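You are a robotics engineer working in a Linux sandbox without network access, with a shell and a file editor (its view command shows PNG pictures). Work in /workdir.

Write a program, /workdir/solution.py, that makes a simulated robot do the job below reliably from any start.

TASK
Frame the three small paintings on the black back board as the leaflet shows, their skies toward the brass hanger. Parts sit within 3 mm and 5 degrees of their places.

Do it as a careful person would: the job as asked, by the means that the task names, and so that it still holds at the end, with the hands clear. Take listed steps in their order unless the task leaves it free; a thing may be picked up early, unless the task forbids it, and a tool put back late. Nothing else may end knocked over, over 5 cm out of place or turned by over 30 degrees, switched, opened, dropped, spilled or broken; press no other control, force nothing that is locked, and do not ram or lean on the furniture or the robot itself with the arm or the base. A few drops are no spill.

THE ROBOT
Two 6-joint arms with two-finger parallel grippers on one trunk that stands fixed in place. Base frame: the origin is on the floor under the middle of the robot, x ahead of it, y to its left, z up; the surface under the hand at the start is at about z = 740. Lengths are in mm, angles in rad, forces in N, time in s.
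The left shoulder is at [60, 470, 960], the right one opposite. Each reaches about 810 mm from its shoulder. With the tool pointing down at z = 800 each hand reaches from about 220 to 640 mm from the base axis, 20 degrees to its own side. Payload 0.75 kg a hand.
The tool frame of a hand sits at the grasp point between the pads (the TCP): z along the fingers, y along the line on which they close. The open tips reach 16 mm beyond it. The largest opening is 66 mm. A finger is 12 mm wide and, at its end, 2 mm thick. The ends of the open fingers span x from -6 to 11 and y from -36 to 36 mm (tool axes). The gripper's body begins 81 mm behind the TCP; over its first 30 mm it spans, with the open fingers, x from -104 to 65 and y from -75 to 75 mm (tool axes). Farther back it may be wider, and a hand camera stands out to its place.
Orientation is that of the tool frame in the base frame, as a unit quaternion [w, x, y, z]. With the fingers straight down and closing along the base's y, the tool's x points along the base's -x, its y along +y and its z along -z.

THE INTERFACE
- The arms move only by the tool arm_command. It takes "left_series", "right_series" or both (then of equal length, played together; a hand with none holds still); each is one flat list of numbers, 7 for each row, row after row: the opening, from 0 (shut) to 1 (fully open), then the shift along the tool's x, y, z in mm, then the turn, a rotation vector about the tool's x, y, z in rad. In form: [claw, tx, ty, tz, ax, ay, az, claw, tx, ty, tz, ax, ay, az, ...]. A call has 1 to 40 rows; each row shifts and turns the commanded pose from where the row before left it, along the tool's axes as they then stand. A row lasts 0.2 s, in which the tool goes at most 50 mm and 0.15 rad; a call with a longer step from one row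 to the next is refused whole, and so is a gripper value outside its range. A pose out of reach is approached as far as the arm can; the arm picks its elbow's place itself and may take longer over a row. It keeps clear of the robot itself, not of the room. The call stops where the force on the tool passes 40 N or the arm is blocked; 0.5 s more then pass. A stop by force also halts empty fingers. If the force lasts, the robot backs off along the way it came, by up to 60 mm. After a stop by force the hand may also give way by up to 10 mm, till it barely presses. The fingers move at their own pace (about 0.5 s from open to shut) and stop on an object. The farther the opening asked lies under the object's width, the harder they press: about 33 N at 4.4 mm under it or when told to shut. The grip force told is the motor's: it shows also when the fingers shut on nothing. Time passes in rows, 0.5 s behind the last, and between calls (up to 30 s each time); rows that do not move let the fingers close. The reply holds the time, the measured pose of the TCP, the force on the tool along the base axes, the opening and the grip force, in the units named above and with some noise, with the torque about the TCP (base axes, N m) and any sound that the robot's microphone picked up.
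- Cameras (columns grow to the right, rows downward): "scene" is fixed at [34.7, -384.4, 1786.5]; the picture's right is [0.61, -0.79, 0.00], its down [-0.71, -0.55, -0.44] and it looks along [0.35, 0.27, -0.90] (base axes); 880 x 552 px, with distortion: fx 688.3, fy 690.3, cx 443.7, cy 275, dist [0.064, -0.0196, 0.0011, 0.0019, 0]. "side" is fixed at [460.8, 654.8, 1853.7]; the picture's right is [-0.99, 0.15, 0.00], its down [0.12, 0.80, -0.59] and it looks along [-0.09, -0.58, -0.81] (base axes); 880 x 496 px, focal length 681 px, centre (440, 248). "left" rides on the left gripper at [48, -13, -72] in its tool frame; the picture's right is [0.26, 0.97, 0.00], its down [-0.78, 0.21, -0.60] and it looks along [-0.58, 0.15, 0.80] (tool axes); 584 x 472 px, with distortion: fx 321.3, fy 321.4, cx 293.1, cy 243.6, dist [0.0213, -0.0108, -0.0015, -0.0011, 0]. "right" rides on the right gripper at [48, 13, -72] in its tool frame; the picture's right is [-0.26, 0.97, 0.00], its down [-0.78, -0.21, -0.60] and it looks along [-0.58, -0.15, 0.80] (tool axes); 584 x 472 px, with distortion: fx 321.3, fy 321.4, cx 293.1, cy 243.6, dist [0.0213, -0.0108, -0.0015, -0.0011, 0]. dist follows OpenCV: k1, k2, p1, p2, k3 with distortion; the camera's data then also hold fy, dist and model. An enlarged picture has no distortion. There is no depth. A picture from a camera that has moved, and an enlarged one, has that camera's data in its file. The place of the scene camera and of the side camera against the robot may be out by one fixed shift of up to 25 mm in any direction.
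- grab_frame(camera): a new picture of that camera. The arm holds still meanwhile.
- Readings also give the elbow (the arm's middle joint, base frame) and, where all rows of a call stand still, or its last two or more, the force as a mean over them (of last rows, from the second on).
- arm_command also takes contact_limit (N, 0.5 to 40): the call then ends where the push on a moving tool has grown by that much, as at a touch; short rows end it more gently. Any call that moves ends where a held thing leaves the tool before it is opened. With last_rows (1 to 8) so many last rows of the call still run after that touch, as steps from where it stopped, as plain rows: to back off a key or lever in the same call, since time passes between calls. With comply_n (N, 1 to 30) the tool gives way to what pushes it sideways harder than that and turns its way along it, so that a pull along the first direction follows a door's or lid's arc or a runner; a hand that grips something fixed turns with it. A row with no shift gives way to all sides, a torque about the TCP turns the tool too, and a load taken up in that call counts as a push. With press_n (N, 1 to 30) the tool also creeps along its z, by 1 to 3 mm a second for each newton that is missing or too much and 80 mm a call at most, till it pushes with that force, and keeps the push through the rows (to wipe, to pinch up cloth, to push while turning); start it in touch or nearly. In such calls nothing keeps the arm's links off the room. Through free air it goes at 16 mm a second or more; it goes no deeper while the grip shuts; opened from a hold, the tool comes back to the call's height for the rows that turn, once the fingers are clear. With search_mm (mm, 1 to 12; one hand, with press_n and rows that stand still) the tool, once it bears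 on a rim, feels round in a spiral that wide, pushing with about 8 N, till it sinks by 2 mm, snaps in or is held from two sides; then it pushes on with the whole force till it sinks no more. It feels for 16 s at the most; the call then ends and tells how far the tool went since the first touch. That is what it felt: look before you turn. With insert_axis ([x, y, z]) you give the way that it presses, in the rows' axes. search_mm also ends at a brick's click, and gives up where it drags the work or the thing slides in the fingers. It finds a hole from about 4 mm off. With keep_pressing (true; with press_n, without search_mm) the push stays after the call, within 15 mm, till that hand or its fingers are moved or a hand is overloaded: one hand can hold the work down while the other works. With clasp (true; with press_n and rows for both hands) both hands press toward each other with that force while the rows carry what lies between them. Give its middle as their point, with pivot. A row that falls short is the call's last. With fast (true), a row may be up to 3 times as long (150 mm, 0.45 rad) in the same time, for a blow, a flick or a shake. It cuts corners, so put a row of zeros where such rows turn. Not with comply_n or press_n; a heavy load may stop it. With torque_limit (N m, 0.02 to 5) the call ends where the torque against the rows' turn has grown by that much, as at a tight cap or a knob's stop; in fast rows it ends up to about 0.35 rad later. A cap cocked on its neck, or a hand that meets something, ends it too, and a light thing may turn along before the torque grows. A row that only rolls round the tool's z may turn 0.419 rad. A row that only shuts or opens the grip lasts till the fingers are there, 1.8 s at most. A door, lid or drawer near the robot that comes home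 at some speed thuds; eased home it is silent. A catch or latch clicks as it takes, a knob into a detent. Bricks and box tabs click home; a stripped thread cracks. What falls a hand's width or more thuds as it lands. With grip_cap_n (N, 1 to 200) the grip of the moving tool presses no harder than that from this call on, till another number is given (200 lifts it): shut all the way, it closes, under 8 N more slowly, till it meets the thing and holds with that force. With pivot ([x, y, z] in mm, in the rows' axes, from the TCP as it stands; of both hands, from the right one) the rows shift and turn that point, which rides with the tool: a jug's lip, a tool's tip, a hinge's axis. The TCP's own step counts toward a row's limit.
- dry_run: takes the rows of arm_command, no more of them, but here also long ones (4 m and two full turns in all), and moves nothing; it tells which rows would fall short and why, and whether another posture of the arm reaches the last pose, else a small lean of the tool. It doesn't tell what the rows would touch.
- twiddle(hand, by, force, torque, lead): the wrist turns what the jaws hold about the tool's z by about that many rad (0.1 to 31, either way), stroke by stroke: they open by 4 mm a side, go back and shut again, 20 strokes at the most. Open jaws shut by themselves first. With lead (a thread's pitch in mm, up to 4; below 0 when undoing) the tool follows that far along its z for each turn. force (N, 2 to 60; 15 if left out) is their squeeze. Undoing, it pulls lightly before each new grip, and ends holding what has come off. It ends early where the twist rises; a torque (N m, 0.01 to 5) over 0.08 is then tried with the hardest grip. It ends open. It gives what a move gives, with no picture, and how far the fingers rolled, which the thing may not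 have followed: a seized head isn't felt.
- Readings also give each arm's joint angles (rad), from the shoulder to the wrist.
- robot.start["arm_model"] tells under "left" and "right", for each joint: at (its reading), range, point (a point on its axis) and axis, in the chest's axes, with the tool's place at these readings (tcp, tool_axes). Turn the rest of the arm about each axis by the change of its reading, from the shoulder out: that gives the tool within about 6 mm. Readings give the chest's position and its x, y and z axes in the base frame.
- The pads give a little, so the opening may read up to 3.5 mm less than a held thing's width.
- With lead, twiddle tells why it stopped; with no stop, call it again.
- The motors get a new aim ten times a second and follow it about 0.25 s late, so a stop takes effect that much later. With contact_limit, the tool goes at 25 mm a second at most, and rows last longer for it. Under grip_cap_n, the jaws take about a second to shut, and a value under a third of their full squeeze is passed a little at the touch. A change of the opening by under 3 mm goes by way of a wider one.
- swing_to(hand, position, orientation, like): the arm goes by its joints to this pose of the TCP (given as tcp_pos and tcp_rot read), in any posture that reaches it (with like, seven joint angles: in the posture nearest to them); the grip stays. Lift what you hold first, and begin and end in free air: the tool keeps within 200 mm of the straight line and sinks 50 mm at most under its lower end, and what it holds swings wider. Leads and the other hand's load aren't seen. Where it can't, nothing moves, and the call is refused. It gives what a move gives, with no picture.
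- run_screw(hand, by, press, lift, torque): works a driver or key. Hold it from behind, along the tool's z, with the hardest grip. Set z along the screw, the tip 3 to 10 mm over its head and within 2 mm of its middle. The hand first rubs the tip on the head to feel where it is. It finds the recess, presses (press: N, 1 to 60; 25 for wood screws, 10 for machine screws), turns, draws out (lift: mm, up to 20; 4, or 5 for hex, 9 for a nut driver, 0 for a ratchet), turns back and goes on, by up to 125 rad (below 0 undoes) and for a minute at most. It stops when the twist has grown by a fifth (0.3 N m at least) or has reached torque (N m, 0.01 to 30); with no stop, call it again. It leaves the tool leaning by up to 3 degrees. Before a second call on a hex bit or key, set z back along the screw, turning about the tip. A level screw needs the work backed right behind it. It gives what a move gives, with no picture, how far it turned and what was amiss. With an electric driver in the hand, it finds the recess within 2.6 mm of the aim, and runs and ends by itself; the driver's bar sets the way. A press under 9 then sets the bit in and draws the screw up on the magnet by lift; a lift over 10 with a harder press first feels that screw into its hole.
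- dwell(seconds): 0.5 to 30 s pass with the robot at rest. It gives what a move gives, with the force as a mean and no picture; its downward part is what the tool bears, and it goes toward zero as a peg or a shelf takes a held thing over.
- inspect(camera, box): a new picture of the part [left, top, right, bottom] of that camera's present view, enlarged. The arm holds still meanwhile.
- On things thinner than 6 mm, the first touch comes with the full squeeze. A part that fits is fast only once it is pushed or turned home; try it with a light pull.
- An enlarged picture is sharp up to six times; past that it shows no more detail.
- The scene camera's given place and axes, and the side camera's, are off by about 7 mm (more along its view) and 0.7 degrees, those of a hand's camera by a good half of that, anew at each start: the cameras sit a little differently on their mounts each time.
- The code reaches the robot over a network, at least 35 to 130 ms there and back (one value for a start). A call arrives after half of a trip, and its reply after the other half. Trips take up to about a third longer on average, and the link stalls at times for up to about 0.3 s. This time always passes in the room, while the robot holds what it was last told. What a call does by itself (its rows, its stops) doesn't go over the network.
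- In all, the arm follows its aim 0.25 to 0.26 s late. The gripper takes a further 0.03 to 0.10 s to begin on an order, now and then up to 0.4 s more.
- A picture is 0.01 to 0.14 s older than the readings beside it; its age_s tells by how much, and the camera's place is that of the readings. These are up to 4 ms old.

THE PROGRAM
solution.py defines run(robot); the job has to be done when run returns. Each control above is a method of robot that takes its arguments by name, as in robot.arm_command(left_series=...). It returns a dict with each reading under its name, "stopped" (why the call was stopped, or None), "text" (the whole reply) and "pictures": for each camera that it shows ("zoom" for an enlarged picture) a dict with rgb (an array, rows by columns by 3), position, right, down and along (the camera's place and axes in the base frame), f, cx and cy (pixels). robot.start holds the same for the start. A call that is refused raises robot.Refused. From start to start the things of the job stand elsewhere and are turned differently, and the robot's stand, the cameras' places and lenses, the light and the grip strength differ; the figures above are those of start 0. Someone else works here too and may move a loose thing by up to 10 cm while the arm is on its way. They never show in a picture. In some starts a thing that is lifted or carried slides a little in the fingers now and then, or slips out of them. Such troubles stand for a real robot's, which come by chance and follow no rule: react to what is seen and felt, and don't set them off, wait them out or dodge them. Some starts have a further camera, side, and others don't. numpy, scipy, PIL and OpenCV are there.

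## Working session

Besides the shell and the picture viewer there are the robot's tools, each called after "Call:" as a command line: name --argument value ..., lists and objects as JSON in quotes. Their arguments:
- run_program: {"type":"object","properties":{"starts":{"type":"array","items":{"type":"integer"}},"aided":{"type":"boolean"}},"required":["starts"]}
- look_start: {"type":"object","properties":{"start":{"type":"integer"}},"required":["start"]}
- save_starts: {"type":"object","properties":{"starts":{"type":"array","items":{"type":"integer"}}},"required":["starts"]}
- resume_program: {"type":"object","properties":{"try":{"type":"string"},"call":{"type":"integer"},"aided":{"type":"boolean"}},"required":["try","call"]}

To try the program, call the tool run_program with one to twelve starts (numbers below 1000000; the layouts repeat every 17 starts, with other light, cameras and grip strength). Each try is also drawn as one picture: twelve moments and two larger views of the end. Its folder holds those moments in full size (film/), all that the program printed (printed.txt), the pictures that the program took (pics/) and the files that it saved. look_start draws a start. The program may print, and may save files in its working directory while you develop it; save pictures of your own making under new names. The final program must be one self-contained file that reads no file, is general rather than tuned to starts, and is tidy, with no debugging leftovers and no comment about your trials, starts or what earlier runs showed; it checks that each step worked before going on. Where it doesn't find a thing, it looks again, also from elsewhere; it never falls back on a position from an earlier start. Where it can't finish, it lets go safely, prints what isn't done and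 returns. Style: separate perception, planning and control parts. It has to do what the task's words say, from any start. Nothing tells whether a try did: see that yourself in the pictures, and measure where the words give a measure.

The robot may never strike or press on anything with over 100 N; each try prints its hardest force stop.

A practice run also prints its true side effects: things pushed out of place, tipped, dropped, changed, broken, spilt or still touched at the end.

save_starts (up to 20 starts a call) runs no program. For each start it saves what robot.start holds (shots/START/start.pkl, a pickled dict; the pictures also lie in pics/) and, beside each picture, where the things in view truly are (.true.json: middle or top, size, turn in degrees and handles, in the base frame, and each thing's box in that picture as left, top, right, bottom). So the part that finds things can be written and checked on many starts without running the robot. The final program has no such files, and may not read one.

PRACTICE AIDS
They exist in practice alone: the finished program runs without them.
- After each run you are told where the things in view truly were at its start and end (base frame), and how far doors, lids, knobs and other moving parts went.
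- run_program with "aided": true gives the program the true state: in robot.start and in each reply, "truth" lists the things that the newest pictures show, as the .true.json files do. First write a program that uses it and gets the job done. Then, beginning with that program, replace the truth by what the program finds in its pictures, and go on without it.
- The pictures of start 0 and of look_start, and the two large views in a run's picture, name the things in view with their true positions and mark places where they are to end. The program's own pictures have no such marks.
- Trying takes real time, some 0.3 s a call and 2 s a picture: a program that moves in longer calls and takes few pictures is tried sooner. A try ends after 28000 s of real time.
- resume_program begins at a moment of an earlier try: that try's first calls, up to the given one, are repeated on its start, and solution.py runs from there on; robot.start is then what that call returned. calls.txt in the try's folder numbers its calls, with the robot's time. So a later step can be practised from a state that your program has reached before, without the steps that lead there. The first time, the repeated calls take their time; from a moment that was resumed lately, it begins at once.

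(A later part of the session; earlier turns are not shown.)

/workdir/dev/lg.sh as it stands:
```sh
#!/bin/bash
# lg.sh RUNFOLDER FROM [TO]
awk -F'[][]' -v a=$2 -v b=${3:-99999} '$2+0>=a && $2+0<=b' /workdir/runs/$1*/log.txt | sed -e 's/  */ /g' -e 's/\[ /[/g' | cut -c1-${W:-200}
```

View /tmp/m.png

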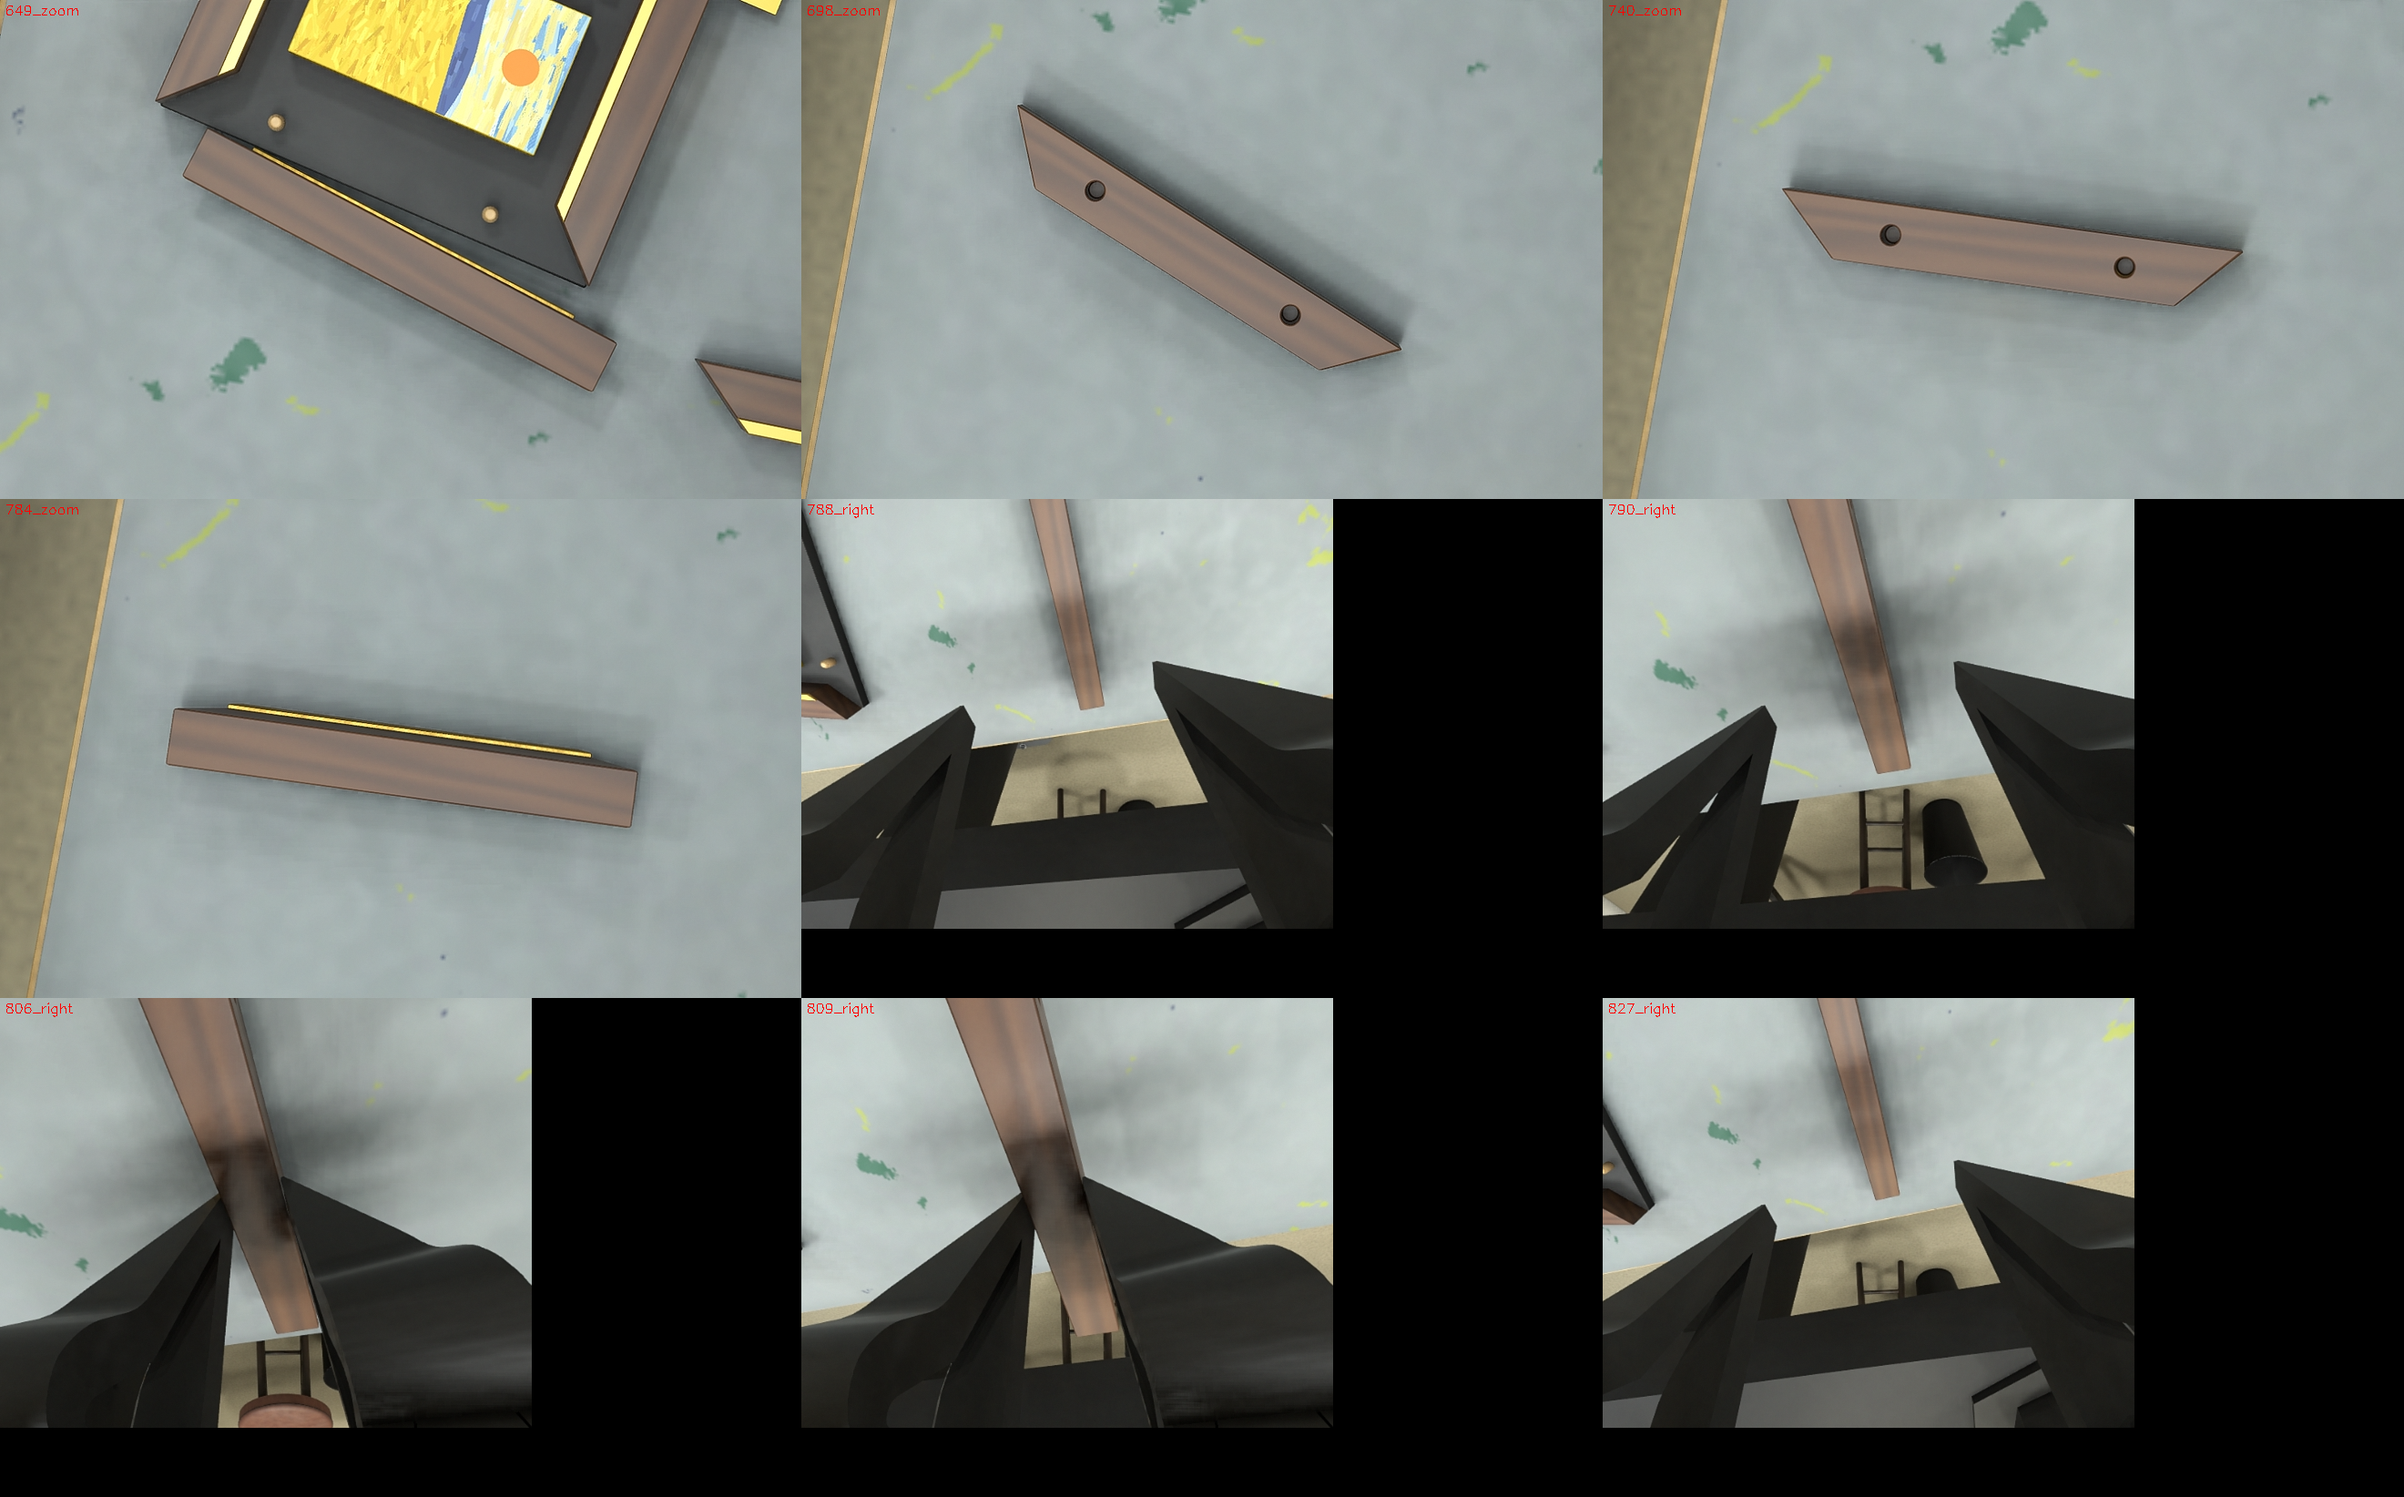

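```bash
cd /workdir && W=330 dev/lg.sh 031_start75 240 425 | grep -v "^\[[0-9]*\] mv" | head -90; cat src/20_kin.py
```

```text
[240] fit right long sup 0.80 wk 0.81 n 47 lk 0.84 v 0.70 d [-0.09 0.56 -0.41 0.28 0.29 0.08]
[240] surprise 1 sd [0.97 0.84 0.15 0.05 0.05 0.17] err [-5.4 5. -0. -0. 0. -0.3]
[250] creep True 9 z 761.0 0.4,0.5,22.6/-2 0.0,0.0,19.4/-1 -0.1,-0.2,17.6/-1 0.1,0.1,15.0/-1 -0.2,-0.0,12.9/-1 -0.4,-0.1,10.2/-1 -0.6,-0.5,8.1/-1 -0.6,-0.3,5.7/-1 -0.6,-0.4,3.2/0 0.9,0.9,0.6/0
[252] fit right long * sup 1.00 wk 1.00 n 117 lk 0.73 v 0.59 d [-0.14 1.63 -0.03 2.79 0.03 -0.13]
[252] surprise 10 sd [0.57 0.15 0.31 0.28 0.17 0.1 ] err [-6.7 6.3 -0. 2.3 0.1 -0.5]
[257] fit right back sup 0.95 wk 0.91 n 146 lk 0.86 v 0.32 d [-0.13 1.49 -0.11 -0.2 -0.11 0.19]
[257] surprise 6 sd [0.58 0.5 0.14 0.04 0.04 0.11] err [4.2 -0.9 -0.1 0. 0. -0.5]
[257] fit right long * sup 0.95 wk 0.95 n 97 lk 0.87 v 0.59 d [0.19 -0.2 -0.49 0.17 -0.2 0.05]
[257] surprise 6 sd [0.56 0.11 0.24 0.23 0.14 0.08] err [3.5 0.1 2.7 -0.2 -0.4 -0.7]
[260] fit right back sup 0.90 wk 0.88 n 127 lk 0.90 v 0.19 d [0.78 0.21 0.09 -0.08 -0.3 0.19]
[260] surprise 6 sd [0.57 0.5 0.14 0.04 0.04 0.1 ] err [4.2 -0.8 -0.1 0. 0. -0.4]
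[260] fit right long * sup 0.99 wk 0.99 n 90 lk 0.84 v 0.59 d [0.15 -0.01 -0.49 0.24 -0.04 -0.1 ]
[260] surprise 4 sd [0.56 0.09 0.22 0.21 0.13 0.07] err [2.6 0.2 1.7 0.2 -0.3 -0.6]
[262] creep True 2 z 767.0 0.2,-1.0,5.8/-3 0.1,-0.1,4.7/-4 1.0,-0.1,0.6/-2
[263] fit right back sup 0.98 wk 0.96 n 131 lk 0.90 v 0.17 d [0.38 -0.02 1.8 0.74 -0.4 -0.06]
[263] surprise 8 sd [0.57 0.5 0.14 0.04 0.04 0.1 ] err [4.2 -0.7 -0.1 0. 0. -0.4]
[263] fit right long * sup 0.99 wk 0.99 n 89 lk 0.83 v 0.59 d [0.14 -0. -0.34 0.19 -0.03 -0.08]
[263] surprise 2 sd [0.55 0.08 0.2 0.2 0.12 0.06] err [2.1 -0.1 2. 0.1 -0.3 -0.5]
[275] creep False 12 z 751.0 0.7,-1.2,16.0/-2 1.3,-0.3,14.6/-3 -0.7,0.5,13.4/-3 -1.2,0.7,13.3/-3 -0.5,0.4,10.8/-3 -0.9,0.7,10.1/0 -1.0,0.8,10.0/0 -1.1,0.8,10.0/-1 -1.2,0.8,10.0/-1 -1.2,0.8,10.1/0 -1.2,0.8,10.0/0 -1.2,0.8,10.0/0 -0.2,0.3,10.0/0
[279] creep False 4 z 751.0 -2.2,0.3,10.0/0 -2.0,0.2,10.0/0 -1.4,-0.0,9.8/0 -1.1,-0.2,9.8/0 -0.5,-0.2,9.9/1
[289] creep False 10 z 751.0 3.5,-0.2,9.9/1 3.6,-0.2,9.9/-1 3.7,-0.2,9.9/1 3.8,-0.3,9.9/1 3.6,-0.2,9.8/1 3.0,-0.0,9.8/0 2.9,-0.0,9.8/-1 1.2,0.3,9.7/-3 1.0,0.3,9.7/-3 0.9,0.3,9.7/-3 -1.1,0.8,9.6/-2
[299] creep False 10 z 751.0 -3.1,-0.7,9.6/-2 -3.2,-0.7,9.6/-2 -3.2,-0.7,9.6/-2 -3.1,-0.8,9.6/-1 -2.9,-0.9,9.6/-1 -2.7,-0.9,9.6/-2 -1.5,-1.1,9.8/2 -0.3,-1.4,9.8/3 -0.2,-1.4,9.8/4 -0.2,-1.5,9.8/4 -0.1,-1.5,9.8/4
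[309] creep False 10 z 751.0 -0.1,1.5,9.8/4 -0.0,1.6,9.8/4 0.1,1.6,9.8/4 0.1,1.6,9.7/4 1.5,1.1,9.8/6 1.6,1.2,9.7/5 1.6,1.3,9.7/5 1.6,1.3,9.7/5 1.5,1.1,9.7/6 1.3,1.2,9.7/4 1.2,1.3,9.7/4
[309] down 1 [1.18 -0.2 9.72 0.29 0.02 0.23]
[311] fit right back sup 0.98 wk 0.97 n 130 lk 0.87 v 0.15 d [0.74 0.28 1.51 1.02 -0.49 -0.02]
[311] surprise 12 sd [0.56 0.5 0.14 0.04 0.04 0.1 ] err [4.2 -0.6 -0.1 0. 0. -0.4]
[311] fit right long * sup 0.98 wk 0.98 n 95 lk 0.84 v 0.59 d [0.1 -0.02 -0.05 0. 0.22 -0.12]
[311] surprise 3 sd [0.54 0.07 0.19 0.18 0.12 0.05] err [2.9 0.1 -0.8 0. 0.3 -1.2]
[311] push 10.0 [0.5 -1.23 9.29 -0. 0.31 0.2 ]
[314] fit right back sup 0.98 wk 0.95 n 170 lk 0.79 v 0.33 d [-0.49 0.35 -0.49 -0.33 0.14 0.09]
[314] surprise 5 sd [0.54 0.49 0.14 0.04 0.04 0.1 ] err [4.1 -0.6 -0.1 0. 0. -0.4]
[314] fit right long * sup 0.83 wk 0.83 n 131 lk 0.81 v 0.59 d [0.12 -1.17 0.82 -3.11 -0.1 -0.09]
[314] surprise 22 sd [1.9 0.15 0.38 0.27 0.32 0.13] err [2.8 -0.6 1.4 -2.7 -0.2 -0.9]
[317] fit right back sup 1.00 wk 1.00 n 136 lk 0.91 v 0.21 d [0.72 -0.26 0.45 -0.36 -0.29 0.08]
[317] surprise 6 sd [0.54 0.49 0.14 0.04 0.04 0.1 ] err [4.1 -0.6 -0.1 0. 0. -0.4]
[317] fit right long * sup 0.97 wk 0.97 n 129 lk 0.86 v 0.58 d [0.61 0.83 -0.75 2.13 0.53 0.07]
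[317] surprise 45 sd [2.8 0.16 0.45 0.27 0.5 0.17] err [3.4 1.2 0.1 2.9 0.4 -1.3]
[320] creep True 3 z 767.0 0.8,0.8,8.2/0 1.5,1.1,3.1/-7 -0.2,0.0,1.6/-6 -0.4,0.1,-0.6/-9
[321] fit right back sup 0.97 wk 0.93 n 129 lk 0.88 v 0.17 d [0.46 0.22 1.66 0.98 -0.42 -0.08]
[321] surprise 10 sd [0.53 0.49 0.14 0.04 0.04 0.1 ] err [4. -0.5 -0. 0. 0. -0.3]
[321] fit right long * sup 1.00 wk 1.00 n 98 lk 0.84 v 0.58 d [0.45 0.04 0.07 0.14 0.06 0.01]
[321] surprise 0 sd [2.27 0.12 0.37 0.22 0.4 0.13] err [2.8 0.5 -0.1 0.4 0.4 -0.8]
[345] creep False 24 z 751.0 -0.4,-1.2,15.0/-9 0.3,0.2,14.1/-8 1.1,0.5,12.2/-8 0.6,0.7,11.9/-8 -0.8,1.2,8.8/-9 -0.8,1.3,8.6/-9 -0.8,1.4,8.6/-11 -0.7,1.4,8.5/-11 -0.5,1.4,8.5/-11 -0.4,1.2,7.4/-8 -0.0,1.6,6.1/-6 -0.1,1.5,5.6/-6 -0.3,1.3,5.1/-6 -0.3,1.3,5.1/-6 -0.3,1.3,5.1/-6 -0.4,1.3,5.0/-6 -0.4,1.2,5.1/-5 -0.4,1.2,5.1/-5 -0.3,1.1
[355] creep False 10 z 751.0 -1.9,0.7,5.2/-7 -2.0,0.6,5.2/-8 -1.0,-0.3,5.3/-8 -0.5,-1.0,5.0/-8 -0.3,-1.0,5.0/-8 -0.2,-1.1,5.0/-8 -0.2,-1.2,4.9/-8 -0.1,-1.2,4.9/-8 -0.1,-1.3,4.9/-8 -0.0,-1.4,5.2/-8 0.0,-1.4,5.2/-9
[355] down 1 [2.02 -1.43 5.24 0.54 0.9 -0.53]
[357] fit right back sup 0.98 wk 0.97 n 135 lk 0.89 v 0.16 d [1.6 -0.97 0.73 1. -0.19 0.37]
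[357] surprise 37 sd [0.69 0.68 0.2 0.06 0.06 0.17] err [4.9 -1. -0.1 0.1 0. -0.9]
[357] fit right long * sup 0.92 wk 0.15 n 95 lk 0.75 v 0.59 d [-3.58 -0.22 1.04 0.13 -1.62 0.17]
[357] fit right long * sup 0.96 wk 0.96 n 85 lk 0.83 v 0.58 d [2.14 -0.01 0.76 0.29 -2.95 -0.2 ]
[357] surprise 220 sd [3.47 0.18 0.83 0.8 0.64 0.21] err [6.1 0.2 6.7 0.7 -2. -1. ]
[357] push 10.5 [2.14 -0.91 5.84 0.62 -1.97 -1.09]
[360] fit right back sup 0.98 wk 0.97 n 160 lk 0.87 v 0.32 d [-0.2 -0.4 -0.36 -0.35 0.15 0.37]
[360] surprise 5 sd [0.63 0.64 0.2 0.06 0.06 0.15] err [3.7 -0.4 -0.1 0. 0. -0.8]
[360] fit right long * sup 0.95 wk 0.95 n 83 lk 0.83 v 0.56 d [4.11 -0.09 0.65 0.29 0.75 0.38]
[360] surprise 1 sd [2.91 0.18 0.56 0.59 0.56 0.18] err [8.7 -0. 2.6 0. 0.7 -0.5]
[363] fit right back sup 1.00 wk 0.99 n 135 lk 0.86 v 0.19 d [0.56 -0.27 0.4 -0.31 -0.16 0.19]
[363] surprise 5 sd [0.62 0.62 0.19 0.06 0.06 0.14] err [3.7 -0.3 -0.1 0. 0. -0.7]
[363] fit right long * sup 0.93 wk 0.94 n 80 lk 0.84 v 0.57 d [0.28 0.05 -0.26 -0.04 0.14 -0.06]
[363] surprise 1 sd [2.32 0.14 0.38 0.45 0.43 0.14] err [8.6 0.8 3.6 -0.1 0.4 -0.2]
[369] creep True 6 z 767.0 -2.1,0.0,7.7/-8 -2.0,1.3,7.5/-10 -1.1,1.0,7.3/-10 -0.1,0.6,5.8/-10 0.2,0.5,4.7/-10 0.5,0.2,2.6/-10 0.5,0.5,-0.2/-10
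[370] fit right back sup 0.98 wk 0.94 n 132 lk 0.87 v 0.17 d [0.61 0. 0.42 0.09 -0.19 -0.01]
[370] surprise 3 sd [0.62 0.61 0.19 0.06 0.06 0.13] err [3.8 -0.3 -0.1 0. 0. -0.7]
[370] fit right long * sup 0.98 wk 0.98 n 85 lk 0.83 v 0.57 d [0.04 -0.01 0.01 0.01 -0.04 -0.08]
[370] surprise 0 sd [1.95 0.11 0.34 0.36 0.35 0.11] err [8.4 0.6 3.5 -0.3 0.3 -0.3]
[389] creep False 19 z 751.0 -0.1,-0.6,15.6/-10 -0.3,0.4,14.8/-11 0.6,0.4,12.1/-8 0.7,0.2,10.6/-7 0.5,0.3,10.5/-7 -1.0,0.5,10.3/-7 -1.2,0.5,10.3/-7 -1.8,0.7,10.2/-7 -2.0,0.8,10.2/-10 -2.1,0.7,10.1/-10 -2.0,0.6,10.2/-10 -2.0,0.6,10.2/-10 -1.4,0.5,10.3/-8 1.3,-0.3,10.4/-5 1.3,-0.3,10.4/-5 1.4,-0.3,10.4/-5 1.3,-0.3,10.3/-6 1.2,-0.3
[394] creep False 5 z 751.0 -1.8,0.1,10.1/-6 -2.0,0.2,10.1/-6 -2.1,0.2,10.0/-7 -2.0,0.1,10.1/-7 -1.9,0.0,10.0/-7 -0.1,-0.7,10.2/-4
[401] creep False 7 z 751.0 3.9,-0.7,10.2/-4 4.2,-0.7,10.1/-2 4.3,-0.7,10.2/-2 4.1,-0.6,10.1/-2 3.5,-0.4,10.1/-2 2.6,-0.0,9.9/-2 1.0,0.5,9.6/-2 0.8,0.4,9.7/-4
[411] creep False 10 z 751.0 -1.2,-1.1,9.7/-4 -1.4,-1.1,9.7/-4 -1.5,-0.9,9.7/-4 -1.5,-1.0,9.7/-4 -1.6,-0.9,9.7/-3 -1.6,-1.0,9.7/-3 -1.4,-1.1,9.7/-4 -0.9,-1.0,9.7/-2 0.1,-1.2,9.7/0 0.9,-0.8,9.9/2 1.0,-0.8,9.8/2
[421] creep False 10 z 751.0 1.0,2.2,9.8/2 0.9,2.4,9.8/2 0.8,2.3,9.8/2 0.9,2.3,9.8/2 0.8,2.4,9.8/2 0.8,2.4,9.8/2 0.7,2.4,9.8/2 0.6,2.4,9.8/2 0.5,2.4,9.8/2 0.5,2.4,9.8/2 0.5,2.3,9.8/0
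[421] down 1 [0.47 0.76 9.79 0.13 0.24 0.02]
[423] fit right back sup 0.98 wk 0.95 n 123 lk 0.87 v 0.15 d [0.33 0.22 1.31 0.87 -0.34 -0.07]
[423] surprise 7 sd [0.6 0.6 0.19 0.06 0.06 0.13] err [3.8 -0.2 -0. 0. -0. -0.7]
[423] fit right long * sup 0.99 wk 0.99 n 87 lk 0.84 v 0.57 d [-0.62 0.14 0.26 0.04 0.87 0.06]
[423] surprise 27 sd [1.75 0.1 0.29 0.33 0.31 0.1 ] err [8. 0.9 -0.6 -0.2 0.6 -0.6]
[423] push 10.9 [-0.53 -0.26 9.51 -0.21 0.59 0.08]
[424] PRINT Setback: the long moulding does not go into its place.

# ======================================================================================================
# Kinematics
# ======================================================================================================

SIDES = ("left", "right")
MIRROR = {"left": -1, "right": 1}
SHOULDER = {"left": np.array([60.0, 470.0, 960.0]), "right": np.array([60.0, -470.0, 960.0])}
UPPER_ARM = np.array([59.55, 0.0, 300.0])
FOREARM = 300.0
HAND = 199.75
JOINT_LOW = np.array([-3.05, -1.81, 0.23, -3.05, -1.83, -3.05])
JOINT_HIGH = np.array([3.05, 1.22, 3.10, 3.05, 2.19, 3.05])


def chain(side, joints):
    """The points and axes of the six joints, and the tool's pose."""
    sign = MIRROR[side]
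    point, turn, points, axes = SHOULDER[side], np.eye(3), [], []
    links = ((0, 0, 0), UPPER_ARM, (0, 0, FOREARM), (0, 0, 0), (0, 0, 0), (0, 0, HAND))
    for angle, axis, link in zip(joints, "zyyzyz", links):
        points.append(point)
        axes.append(sign * turn[:, 2] if axis == "z" else turn[:, 1])
        turn = turn @ rot(axis, sign * angle if axis == "z" else angle)
        point = point + turn @ link
    return np.array(points), np.array(axes), pose(point, turn)


def forward(side, joints):
    return chain(side, joints)[2]


def wrist_of(side, tool):
    return tool[..., :3, 3] - HAND * tool[..., :3, 2] - SHOULDER[side]


def joints_for(side, tool):
    """Joint angles for one pose or many, with the elbow up; stretched where a pose is out of reach."""
    sign, (x, y, z) = MIRROR[side], np.moveaxis(wrist_of(side, tool), -1, 0)
    upper, kink = np.linalg.norm(UPPER_ARM), np.arctan2(UPPER_ARM[0], UPPER_ARM[2])
    waist = np.arctan2(y, x)
    bend = np.arccos(np.clip((x * x + y * y + z * z - upper ** 2 - FOREARM ** 2) / (2 * upper * FOREARM), -1, 1))
    lift = np.arctan2(np.hypot(x, y), z) - np.arctan2(FOREARM * np.sin(bend), upper + FOREARM * np.cos(bend))
    rest = rot("y", -lift - bend) @ rot("z", -waist) @ tool[..., :3, :3]
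    return np.stack([sign * waist, lift - kink, bend + kink, sign * np.arctan2(rest[..., 1, 2], rest[..., 0, 2]),
                     np.arccos(np.clip(rest[..., 2, 2], -1, 1)),
                     sign * np.arctan2(rest[..., 2, 1], -rest[..., 2, 0])], -1)


def tool_jacobian(side, joints):
    """The tool's step, along its own axes, per radian of each joint."""
    points, axes, tool = chain(side, joints)
    return np.r_[(np.cross(axes, tool[:3, 3] - points) @ tool[:3, :3]).T, (axes @ tool[:3, :3]).T]


def sharpened(side, joints, tool):
    """Joint angles made more exact by the finer figures for the tool's pose."""
    weight = np.repeat((1 / 0.1, 1 / 0.001), 3)
    system = np.r_[weight[:, None] * tool_jacobian(side, joints), np.eye(6) / 0.002]
    miss = np.r_[weight * difference(forward(side, joints), tool), np.zeros(6)]
    return joints + np.linalg.lstsq(system, miss, rcond=None)[0]


def joints_in(reading, side):
    tool = pose(reading[side + "_tcp_pos"], Rotation.from_quat(np.roll(reading[side + "_tcp_rot"], -1)).as_matrix())
    return sharpened(side, np.delete(np.array(reading[side + "_joint angles"], float), 2), tool)
```

```bash
cd /workdir && cat src/30_edges.py src/35_search.py; cat dev/lib.py dev/t5.py
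```

```text
# ======================================================================================================
# Perception: pictures and the fitting of shapes to their edges
# ======================================================================================================

class Picture:
    """A picture with its camera. Pixel coordinates are those of the camera without its distortion."""

    def __init__(self, name, data):
        self.name, self.raw = name, np.asarray(data["rgb"])
        self.balance(np.ones(3))
        self.height, self.width = self.raw.shape[:2]
        self.focal = np.array([data["f"], data.get("fy", data["f"])], float)
        self.centre = np.array([data["cx"], data["cy"]], float)
        self.distortion = np.array(data.get("dist", np.zeros(5)), float)
        axes = Rotation.from_matrix(np.array([data["right"], data["down"], data["along"]], float).T)
        self.told = pose(data["position"], axes.as_matrix())

    def balance(self, gains):
        self.rgb, self.white = self.raw.astype(np.float32) * np.float32(gains), 240 * gains

    def project(self, points):
        return points[..., :2] / np.maximum(points[..., 2:], 1e-3) * self.focal + self.centre

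    def rays(self, pixels):
        return np.c_[(pixels - self.centre) / self.focal, np.ones(len(pixels))]

    def distort(self, pixels):
        k1, k2, p1, p2, k3 = self.distortion
        x, y = np.moveaxis(np.clip((pixels - self.centre) / self.focal, -1.6, 1.6), -1, 0)
        r2 = x * x + y * y
        radial = 1 + r2 * (k1 + r2 * (k2 + r2 * k3))
        bent = np.stack([x * radial + 2 * p1 * x * y + p2 * (r2 + 2 * x * x),
                         y * radial + p1 * (r2 + 2 * y * y) + 2 * p2 * x * y], -1)
        return bent * self.focal + self.centre

    def contains(self, pixels, margin=0.0):
        x, y = np.moveaxis(self.distort(pixels), -1, 0)
        return (x > margin) & (x < self.width - margin) & (y > margin) & (y < self.height - margin)

    def sample(self, pixels):
        """Colours at an array of pixels with two or more leading axes."""
        grid = (self.distort(pixels) - 0.5).astype(np.float32).reshape(pixels.shape[0], -1, 2)
        colours = cv2.remap(self.rgb, grid, None, cv2.INTER_LINEAR, borderMode=cv2.BORDER_REPLICATE)
        return colours.reshape(pixels.shape[:-1] + (3,))


class Body:
    """Solids at a pose in a camera's frame. A cover is a body that only hides others."""

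    def __init__(self, solids, at, cover=False):
        self.solids, self.at, self.cover = solids, at, cover


def cast_rays(bodies, rays):
    """For each ray from the camera: depth, body, solid, face and expected colour of what it meets first."""
    depth = np.full(len(rays), np.inf)
    owner = np.full((len(rays), 3), -1)
    colour = np.tile(np.array(TABLE_COLOUR, float), (len(rays), 1))
    for b, body in enumerate(bodies):
        origin, local = inverse(body.at)[:3, 3], rays @ body.at[:3, :3]
        for s, solid in enumerate(body.solids):
            distance, face = solid.cast(origin, local)
            nearer = np.flatnonzero(distance < depth)
            if len(nearer):
                depth[nearer] = distance[nearer]
                owner[nearer] = np.c_[np.full((len(nearer), 2), (b, s)), face[nearer]]
                colour[nearer] = solid.colour_at(face[nearer], origin + local[nearer] * distance[nearer, None])
    return depth, owner, colour


def edge_points(picture, body, spacing):
    """Points along the body's edges that face the camera: place, direction, length in px, solid and faces."""
    eye = inverse(body.at)[:3, 3]
    found = []
    for s, solid in enumerate(body.solids):
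        facing = solid.normals @ eye > solid.offsets
        chosen = facing[solid.edge_faces].any(1)
        for edge, faces in zip(solid.edges[chosen], solid.edge_faces[chosen]):
            ends = apply(body.at, edge)
            if ends[:, 2].max() < 20:
                continue
            span = np.array([0.0, 1.0])
            if ends[:, 2].min() < 20:
                span[ends[:, 2].argmin()] = (20 - ends[0, 2]) / (ends[1, 2] - ends[0, 2])
                ends = ends[0] + span[:, None] * (ends[1] - ends[0])
            chord = np.diff(picture.project(ends), axis=0)[0]
            length = np.hypot(*chord)
            if length < 1.5:
                continue
            count = int(np.ceil(length / spacing))
            along = (np.arange(count) + 0.5) / count
            along = along * ends[0, 2] / (along * ends[0, 2] + (1 - along) * ends[1, 2])
            points = edge[0] + (span[0] + along * (span[1] - span[0]))[:, None] * (edge[1] - edge[0])
            found.append(np.c_[points, np.tile([*chord / length, length / count, s, *faces], (count, 1))])
    table = np.concatenate(found) if found else np.zeros((0, 9))
    return table[picture.contains(picture.project(apply(body.at, table[:, :3])), 4)]


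def colour_metric(colours, grey=0.5):
    """Colour differences with their grey part weakened, since shadows change that part most."""
    return colours - (1 - grey) * colours.mean(-1, keepdims=True)


class EdgeSamples:
    """The visible edge points of some bodies, and how well the picture shows each one at an offset across it.

    An edge may look as in plain light, as in a glare, burnt out to white, or, by a shadow, agree in its hue alone.
    """

    STEP = 0.5

    def __init__(self, picture, bodies, wanted, reach, spacing=8.0):
        tables = [edge_points(picture, bodies[b], spacing) for b in wanted]
        table = np.concatenate(tables)
        body = np.repeat(wanted, [len(t) for t in tables])
        points = np.concatenate([apply(bodies[b].at, t[:, :3]) for b, t in zip(wanted, tables)])
        pixels, normal = picture.project(points), table[:, [4, 3]] * (1, -1)
        probes = pixels[:, None] + normal[:, None] * np.array([-2.5, -0.4, 0.4, 2.5])[:, None]
        depth, owner, colour = cast_rays(bodies, picture.rays(probes.reshape(-1, 2)))
        depth, owner, colour = depth.reshape(-1, 4), owner.reshape(-1, 4, 3), colour.reshape(-1, 4, 3)
        same_body = owner[..., 0] == body[:, None]
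        own = same_body & (owner[..., 1] == table[:, 6:7]) & (owner[..., 2:] == table[:, None, 7:9]).any(-1)
        hidden = ~same_body & (depth < points[:, 2:] - 3)
        expected = colour_metric(colour[:, 2] - colour[:, 1])
        wide = colour_metric(colour[:, 3] - colour[:, 0])
        contrast = np.linalg.norm(expected, axis=1)
        keep = own[:, 1:3].any(1) & ~hidden.any(1) & (contrast > 14)
        keep &= (expected * wide).sum(1) > 0.3 * contrast ** 2
        blurred = np.linalg.norm(wide - expected, axis=1)[keep] / contrast[keep]
        self.body, self.local, self.points = body[keep], table[keep, :3], points[keep]
        self.pixels, self.normal, self.solid = pixels[keep], normal[keep], table[keep, 6].astype(int)
        self.faces = table[keep, 7:9].astype(int)
        self.weight = table[keep, 5] / spacing / (1 + (3 * blurred) ** 2)
        self.clarity = np.clip((colour[keep, 1:3].mean(2).max(1) - 60) / 40, 0.1, 1)
        self.offsets = np.arange(-reach, reach + 0.01, self.STEP)
        self.match = self.exact = np.zeros((keep.sum(), len(self.offsets)))
        if keep.any():
            self.clarity[(picture.sample(probes[keep]) > picture.white).all((1, 2))] = 0.1
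            shiny = np.where(owner[..., :1] >= 0, np.minimum(1.5 * colour + 10, 255), colour)
            plain, glaring, burnt = (colours[keep, 2] - colours[keep, 1]
                                     for colours in (colour, shiny, np.minimum(1.8 * colour + 50, 255)))
            change, white = self._change(picture, table[keep, 3:5] * table[keep, 5:6])
            for look, grey, worth in ((plain, 0.5, 1), (glaring, 0.5, 0.8), (plain, 0, 0.7)):
                self._compare(colour_metric(change, grey), colour_metric(look, grey), worth)
            self._compare(colour_metric(change * white), colour_metric(burnt), 0.8)

    def _change(self, picture, chord):
        """How the picture's colour changes at each offset across each point, and whether it is white near there."""
        across = self.pixels[:, None] + self.normal[:, None] * self.offsets[:, None]
        colours = picture.sample(across[:, :, None] + chord[:, None, None] * np.linspace(-0.4, 0.4, 5)[:, None]).mean(2)
        change = gaussian_filter1d(colours, 0.9 / self.STEP, axis=1, order=1, mode="nearest")
        white = maximum_filter1d((colours > 0.9 * picture.white).all(-1, keepdims=True), 13, axis=1)
        return 4.0 / self.STEP * change * picture.contains(across, 1.5)[..., None], white

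    def _compare(self, change, expected, worth):
        """Note the offsets at which the change peaks in the expected way, unless a better match is close by."""
        contrast = np.maximum(np.linalg.norm(expected, axis=1, keepdims=True), 14 if worth == 1 else 30)
        slope = (change * (expected / contrast)[:, None]).sum(-1)
        likeness = np.clip(slope / (np.linalg.norm(change, axis=-1) + 1e-6), 0, 1) ** 3
        strength = np.clip(slope - 4, 0, None) / (0.5 * contrast)
        padded = np.pad(slope, ((0, 0), (1, 1)), "edge")
        before, after = padded[:, :-2], padded[:, 2:]
        match = worth * ((slope > before) & (slope > after)) * likeness * np.tanh(strength)
        fine = np.clip(0.5 * (before - after) / np.minimum(before - 2 * slope + after, -1e-6), -0.5, 0.5)
        better = match > maximum_filter1d(self.match, 5, axis=1)
        self.match = np.where(better, match, self.match)
        self.exact = np.where(better, self.offsets + self.STEP * fine, self.exact)

    def peaks(self, count=4):
        """Offsets and qualities of the best few edges that the picture shows across each point."""
        index = np.argsort(-self.match, axis=1)[:, :count]
        return np.take_along_axis(self.exact, index, 1), np.take_along_axis(self.match, index, 1)

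    def sensitivity(self, picture, frame):
        """How far each point moves across its edge, in px, per unit step of the given frame."""
        scale = self.normal * picture.focal / self.points[:, 2:]
        push = np.c_[scale, -(scale * self.points[:, :2]).sum(1) / self.points[:, 2]] @ frame[:3, :3]
        return np.c_[push, np.cross(apply(inverse(frame), self.points), push)]


class Fit:
    """A fitted pose in the camera's frame, how far it can be trusted, and how well the edges agree with it.

    The pull is how hard the edges still draw the pose against the prior of the fit.
    The support is the share of all edges that agree; the weakest is the lowest such share among the edges
    that fix the pose along its x or its y. A missing edge in the dark or in a glare counts for little.
    """

    def __init__(self, at, trust=np.zeros((6, 6)), pull=np.zeros(6), samples=None, jacobian=None):
        self.at, self.trust, self.pull, self.samples = at, trust, pull, samples
        self.support, self.weakest, self.count = 0.0, 0.0, 0.0
        if samples is None:
            return
        weight = samples.weight * np.where(samples.agrees, 1, samples.clarity)
        self.count = float(weight @ samples.agrees)
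        self.support = self.count / weight.sum()
        weights = weight[:, None] * (jacobian[:, :2] ** 2 > 0.2 * (jacobian[:, :2] ** 2).sum(1, keepdims=True))
        self.weakest = ((samples.agrees @ weights + 1) / (weights.sum(0) + 1)).min()
        floor = spread(0.12, 0.08)
        floor[:3, :3] += np.outer(*[0.003 * inverse(at)[:3, 3]] * 2)
        self.weaken(floor)

    def weaken(self, covariance):
        """Allow for a further error of the fit."""
        share = np.linalg.inv(np.eye(6) + self.trust @ covariance)
        self.trust, self.pull = share @ self.trust, share @ self.pull

    def apparent_shift(self, other):
        """How far, in mm across the line of sight, the fitted edges lie from where another pose would have them."""
        here, there = apply(self.at, self.samples.local), apply(other, self.samples.local)
        shift = (here[:, :2] - there[:, :2] * here[:, 2:] / there[:, 2:]) * here[:, 2:] / np.linalg.norm(here, axis=1)[:, None]
        return np.percentile(np.abs((shift * self.samples.normal).sum(1)), 96)


def search_step(samples, jacobian, mean, covariance, reach):
    """The likeliest step by sampling: rounds of candidates, each drawn around the best of the round before."""
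    generator = np.random.default_rng(0)
    rows = np.arange(len(jacobian))
    root, prior = np.linalg.cholesky(covariance), np.linalg.inv(covariance)
    elite, scale = mean[None], 1.0
    for width in np.geomspace(max(reach / 5, 1.5), 1.0, 5):
        score = gaussian_filter1d(maximum_filter1d(samples.match, int(2 * width) | 1, axis=1), 2 * width, axis=1)
        score = np.pad(score * samples.weight[:, None], ((0, 0), (1, 1)))
        noise = generator.standard_normal((1500, len(mean))) @ root.T
        steps = np.r_[elite, elite[generator.integers(len(elite), size=len(noise))] + scale * noise]
        index = np.clip(np.rint((steps @ jacobian.T + reach) / samples.STEP).astype(int) + 1, 0, score.shape[1] - 1)
        total = score[rows, index].sum(1) - 0.25 * (((steps - mean) @ prior) * (steps - mean)).sum(1)
        elite, scale = steps[np.argsort(-total)[:25]], scale * 0.5
    return elite[0]


def refine_step(samples, jacobian, mean, covariance, step, widths):
    """Robust least squares from a starting step, with soft choices between the edges near each point."""
    offsets, quality = samples.peaks()
    prior = np.linalg.inv(covariance)
    for width in np.repeat(widths, 3):
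        miss = offsets - (jacobian @ step)[:, None]
        share = quality * np.exp(-0.5 * (miss / width) ** 2)
        share /= share.sum(1, keepdims=True) + 0.08
        weight = samples.weight / max(width, 1.2) ** 2
        information = (jacobian * (weight * share.sum(1))[:, None]).T @ jacobian
        pull = jacobian.T @ (weight * (share * miss).sum(1)) + prior @ (mean - step)
        step = step + np.linalg.solve(information + prior, pull)
    miss = offsets - (jacobian @ step)[:, None]
    samples.agrees = ((np.abs(miss) < 1.5) & (quality > 0.2)).any(1)
    samples.found = offsets[np.arange(len(miss)), (quality * np.exp(-0.5 * miss ** 2)).argmax(1)]
    return step, information, prior @ (step - mean)


def fit_bodies(picture, bodies, wanted, frame, covariance, spacing=8.0):
    """Move the wanted bodies, as one with the given frame, onto their edges in the picture.

    The covariance is that of a step of the frame before the picture is known. The bodies stay where they fit.
    """
    carried = [inverse(frame) @ bodies[b].at for b in wanted]
    current, reach = frame, 8.0
    for stage in range(4):
        samples = EdgeSamples(picture, bodies, wanted, reach, spacing)
        if len(samples.points) < 6:
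            return Fit(frame)
        jacobian, mean = samples.sensitivity(picture, current), difference(current, frame)
        if stage == 0:
            reach = float(np.clip(np.ceil(2.5 * np.sqrt(np.percentile(
                ((jacobian @ covariance) * jacobian).sum(1), 75))) + 3, 6, 60))
            samples = EdgeSamples(picture, bodies, wanted, reach, spacing)
        start = search_step(samples, jacobian, mean, covariance, reach) if stage == 0 else np.zeros(6)
        step, trust, pull = refine_step(samples, jacobian, mean, covariance, start,
                                        ((2.5, 1.5), (2.5, 1.5, 1.0), (1.5, 1.0), (1.0, 0.7))[stage])
        current, reach = nudged(current, step), 8.0 if stage == 0 else 5.0
        for b, relative in zip(wanted, carried):
            bodies[b].at = current @ relative
    return Fit(current, trust, pull, samples, jacobian)


# ======================================================================================================
# Perception: searching a picture for things, and for the free part of the table
# ======================================================================================================

CELL = 4.0
FROM_ABOVE = inverse(pose((0, 0, 1e5), np.diag([1.0, -1, -1])))


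def features(colours):
    red, green, blue = np.moveaxis(np.float32(colours) - np.float32(TABLE_COLOUR), -1, 0)
    return np.stack([(red + green + blue) / 4, red - green, 0.8 * (blue - (red + green) / 2)], -1)


def plane_points(frame, xs, ys):
    """A grid in the frame's x-y plane, with x along the columns."""
    x, y = np.meshgrid(xs, ys)
    return apply(frame, np.stack([x, y, np.zeros_like(x)], -1))


def top_view(picture, frame, xs, ys):
    """The picture as it lies on a plane given in the camera's frame, and where it shows that plane."""
    fine = [np.stack([v - CELL / 4, v + CELL / 4], -1).ravel() for v in (xs, ys)]
    colours = cv2.resize(picture.sample(picture.project(plane_points(frame, *fine))), (len(xs), len(ys)),
                         interpolation=cv2.INTER_AREA)
    points = plane_points(frame, xs, ys)
    return colours, picture.contains(picture.project(points), 1) & (points[..., 2] > 20)


def unexplained(picture, frame, xs, ys, bodies):
    """The features of a top view, wiped out where the known bodies account for them."""
    colours, seen = top_view(picture, frame, xs, ys)
    view = features(colours) * seen[..., None]
    _, owner, expected = cast_rays(bodies, plane_points(frame, xs, ys)[seen])
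    rest = 1 - np.exp(-0.5 * (np.linalg.norm(view[seen] - features(expected), axis=1) / 32) ** 4)
    covers = [b for b, body in enumerate(bodies) if body.cover]
    view[seen] *= np.where(owner[:, 0] < 0, 1, rest * ~np.isin(owner[:, 0], covers))[:, None]
    return view


def table_gains(picture, camera, bodies):
    """Gains that give the table its usual colour in this picture, or None if too little of it shows."""
    x, y = np.meshgrid(np.arange(5.0, picture.width, 10), np.arange(5.0, picture.height, 10))
    pixels = np.c_[x.ravel(), y.ravel()]
    rays = picture.rays(pixels)
    down = rays @ camera[:3, :3].T
    spots = camera[:3, 3] + down * ((TABLE - camera[2, 3]) / np.minimum(down[:, 2:], -1e-3))
    bare = (np.abs(spots[:, 0] - 480) < 200) & (np.abs(spots[:, 1] + 120) < 480) & np.isinf(cast_rays(bodies, rays)[0])
    colours = picture.sample(pixels[:, None])[bare, 0] + 1.0
    colours = colours[(np.ptp(colours, axis=1) < 0.3 * colours.mean(1)) & (colours.mean(1) > 50)]
    return np.array(TABLE_COLOUR) / np.median(colours, 0) if len(colours) > 150 else None


def template_of(kind, load):
    """A kind's features as seen from straight above with a margin of table, less their mean, then a mask.

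    The load lists the kinds that sit on it with their places.
    """
    xs, ys = (CELL / 4 * (np.arange(8 * n + 4) - 4 * n - 1.5) for n in np.ceil(kind.bounds / CELL).astype(int) + 3)
    rays = plane_points(FROM_ABOVE, xs, ys).reshape(-1, 3)
    bodies = [Body(kind.solids, FROM_ABOVE)] + [Body(part.solids, FROM_ABOVE @ place) for part, place in load]
    colours = cast_rays(bodies, rays / rays[:, 2:])[2].reshape(len(ys), len(xs), 3)
    small = cv2.resize(features(colours), (len(xs) // 4, len(ys) // 4), interpolation=cv2.INTER_AREA)
    small = cv2.GaussianBlur(small, (0, 0), 0.6)
    return np.dstack([small - small.mean((0, 1)), np.ones(small.shape[:2], np.float32)])


def correlation(spectra, shape, template, yaw):
    """The normalised correlation of a top view with the template turned by yaw, and by yaw plus half a turn."""
    reach = int(np.hypot(*template.shape[:2]) / 2) + 1
    turn = rot("z", -yaw)[:2, :2]
    middle = (np.array(template.shape[1::-1]) - 1) / 2
    turned = cv2.warpAffine(template, np.c_[turn, middle - turn @ (reach, reach)], (2 * reach + 1,) * 2,
                            flags=cv2.INTER_LINEAR | cv2.WARP_INVERSE_MAP)
    layers = np.zeros((4, *shape), np.float32)
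    index = np.arange(-reach, reach + 1)
    layers[:, index[:, None], index] = np.moveaxis(turned, -1, 0)
    own, area = rfft2(layers), turned[..., 3].sum()
    sums = irfft2(spectra * own[3], shape)
    energy = np.maximum(sums[3] - (sums[:3] ** 2).sum(0) / area, 0) + 60 * area
    products = irfft2([(spectra[:3] * own[:3].conj()).sum(0), (spectra[:3] * own[:3]).sum(0)], shape)
    return products / np.sqrt(energy * (turned[..., :3] ** 2).sum())


def candidates(picture, camera, kind, load, area, bodies):
    """The level poses in the area (x0, x1, y0, y1) at which the picture looks most like a kind, best first."""
    xs, ys = (low - 140 + CELL * np.arange(next_fast_len(int((high - low + 280) / CELL), real=True))
              for low, high in (area[:2], area[2:]))
    view = unexplained(picture, inverse(camera) @ pose((0, 0, TABLE + 16)), xs, ys, bodies)
    shape, view = view.shape[:2], np.moveaxis(cv2.GaussianBlur(view, (0, 0), 0.5), -1, 0)
    spectra = rfft2(np.r_[view, (view ** 2).sum(0, keepdims=True)])
    inside = ((xs >= area[0]) & (xs <= area[1]))[None] & ((ys >= area[2]) & (ys <= area[3]))[:, None]
    template, turn = template_of(kind, load), deg(2.5 if kind.upright is LONG else 5)
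    scores = np.stack([correlation(spectra, shape, template, yaw) for yaw in np.arange(0, np.pi - 0.01, turn)], 1)
    scores = scores.reshape(-1, *shape)
    best = scores.max(0) * inside
    rows, columns = np.nonzero((best > 0.25) & (best >= cv2.dilate(best, np.ones((9, 9), np.uint8))))
    order = np.argsort(-best[rows, columns])
    return [flat_pose(xs[column], ys[row], TABLE, turn * scores[:, row, column].argmax())
            for row, column in zip(rows[order], columns[order])]


def likeness(picture, bodies, index, kind):
    """How well the colours on and around a body agree with its model (1 at best), and the share in view."""
    xs, ys = (np.linspace(-half - 7, half + 7, int(np.clip(half, 14, 36))) for half in kind.bounds)
    pixels = picture.project(plane_points(bodies[index].at @ pose((0, 0, 0.8 * kind.height)), xs, ys)).reshape(-1, 2)
    _, owner, expected = cast_rays(bodies, picture.rays(pixels))
    usable = picture.contains(pixels, 1) & ~np.isin(owner[:, 0], [b for b, body in enumerate(bodies) if body.cover])
    if usable.sum() < 30:
        return 0.0, 0.0
    shown, expected = features(picture.sample(pixels[:, None])[usable, 0]), features(expected[usable])
    shown, expected = shown - shown.mean(0), expected - expected.mean(0)
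    return (shown * expected).sum() / (np.linalg.norm(shown) * np.linalg.norm(expected) + 1e-6), usable.mean()


def gilding(picture, samples):
    """From 1 to -1, whether the picture shows gold where a lip or the hanger (the second solid) should be in view."""
    if samples is None or (samples.solid == 1).sum() < 4:
        return 0.0
    across = samples.pixels[:, None] + samples.normal[:, None] * np.arange(-2.0, 3.0)[:, None]
    colours = picture.sample(across[samples.solid == 1])
    gold, burnt = (colours @ (-0.4, 1.0, -0.6) > 6).any(1), (colours > picture.white).all(-1).any(1)
    return np.where(gold, 1, np.where(burnt, 0, -1)).mean()


def merit(picture, fit):
    """A figure by which fits of different kinds or poses to the same spot can be compared."""
    return fit.support * fit.weakest * fit.likeness * (2 + gilding(picture, fit.samples))
import sys,glob,pickle,time; sys.path.insert(0,'/workdir/dev')
for _f in sorted(glob.glob('/workdir/src/*.py')): exec(compile(open(_f).read(),_f,'exec'))
from data import *
np.set_printoptions(precision=2,suppress=True,linewidth=200)
_s=open('/workdir/dev/geo.py').read(); exec(_s[_s.index('def draw('):_s.index('MOUNTS=')])
def truth_of(tr):
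    n=tr['name']; k=BOARD if 'back' in n else LONG if 'long' in n else SHORT if 'short f' in n else {p.name:p for p in PAINTINGS}.get(n)
    if k is None: return None,None
    T=flat_pose(*tr['centre'][:2],tr['foot_top_z'][0],deg(tr['yaw']))
    return k,(T@pose((0,-13,0)) if k is BOARD else T@flat_pose(0,0,0,deg(90)) if k in PAINTINGS else T)
KINDS=(BOARD,FOREST,LAKE,FIELD,LONG,SHORT)
exec(_s[_s.index('def sample_params('):])
import json
def load_pic(path,name=None):
    d=json.load(open(path[:-4]+'.json')); d=d.get('camera',d)
    d['rgb']=cv2.imread(path)[:,:,::-1]; return Picture(name or path.split('_')[-1][:-4],d)
def run_dir(n): return glob.glob(f'/workdir/runs/{n}_*')[0] if '_' not in str(n) else f'/workdir/runs/{n}'
_SN={}
def snaps(run):
    if run not in _SN: _SN[run]=pickle.load(open(run_dir(run)+'/snaps.pkl','rb'))
    return _SN[run]
def replay(run,call):
    d=run_dir(run); sn=snaps(run)[call]; w=World(); places=[p for step in STEPS for _,p in step]
    for k,v in zip(list(w.value),sn['value']): w.value[k]=v
    w.covariance=np.float64(sn['cov']); w.read_joints=dict(sn['joints']); w.opening=dict(sn['opening'])
    for t,(k,h,p) in zip(w.things,sn['things']): t.known,t.holder,t.place=k,h,None if p is None else places[p]
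    for t,r in zip(w.things,sn.get('rolled',[0]*8)): t.kind=([t.kind]+t.kind.rolled)[r]; t.seen_before=call>16
    e=Eyes.__new__(Eyes); e.world=w; e.gains=dict(sn['gains']); e.close_up=lambda p,*a:p
    f=[x for x in sorted(glob.glob(d+'/pics/*.png'),key=lambda x:int(x.split('/')[-1].split('_')[0])) if '/000_' not in x][sn['k']-1]
    p=load_pic(f,sn['name']); p.balance(e.gains[p.name]); return e,w,p
from lib import *
run=sys.argv[1]
for call in map(int,sys.argv[2:]):
    e,w,p=replay(run,call); print(call,p.name,p.focal[0].round(),[t.kind.name for t in w.lost])
    _f=Eyes.fit
    def fit(s,pic,th,kind,at,cov):
        f=_f(s,pic,th,kind,at,cov); T=w.camera(pic)@f.at
        if f.support>0.55 and f.likeness>0.4: print('  ',th.kind.name,([kind.upright]+kind.upright.rolled).index(kind),T[:3,3].round(),np.degrees(yaw_of(T)).round(),'tilt %.0f sup %.2f wk %.2f n %.0f lk %.2f v %.2f'%(np.degrees(tilt_of(T)),f.support,f.weakest,f.count,f.likeness,f.in_view))
        return f
    Eyes.fit=fit; t0=time.time()
    lost=w.lost; e.seek(p); Eyes.fit=_f
    for t in lost: print(' ->',t.kind.name,t.known,([t.kind.upright]+t.kind.upright.rolled).index(t.kind),w.pose_of(t)[:3,3],np.degrees(yaw_of(w.pose_of(t))),'%.1fs'%(time.time()-t0))
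```

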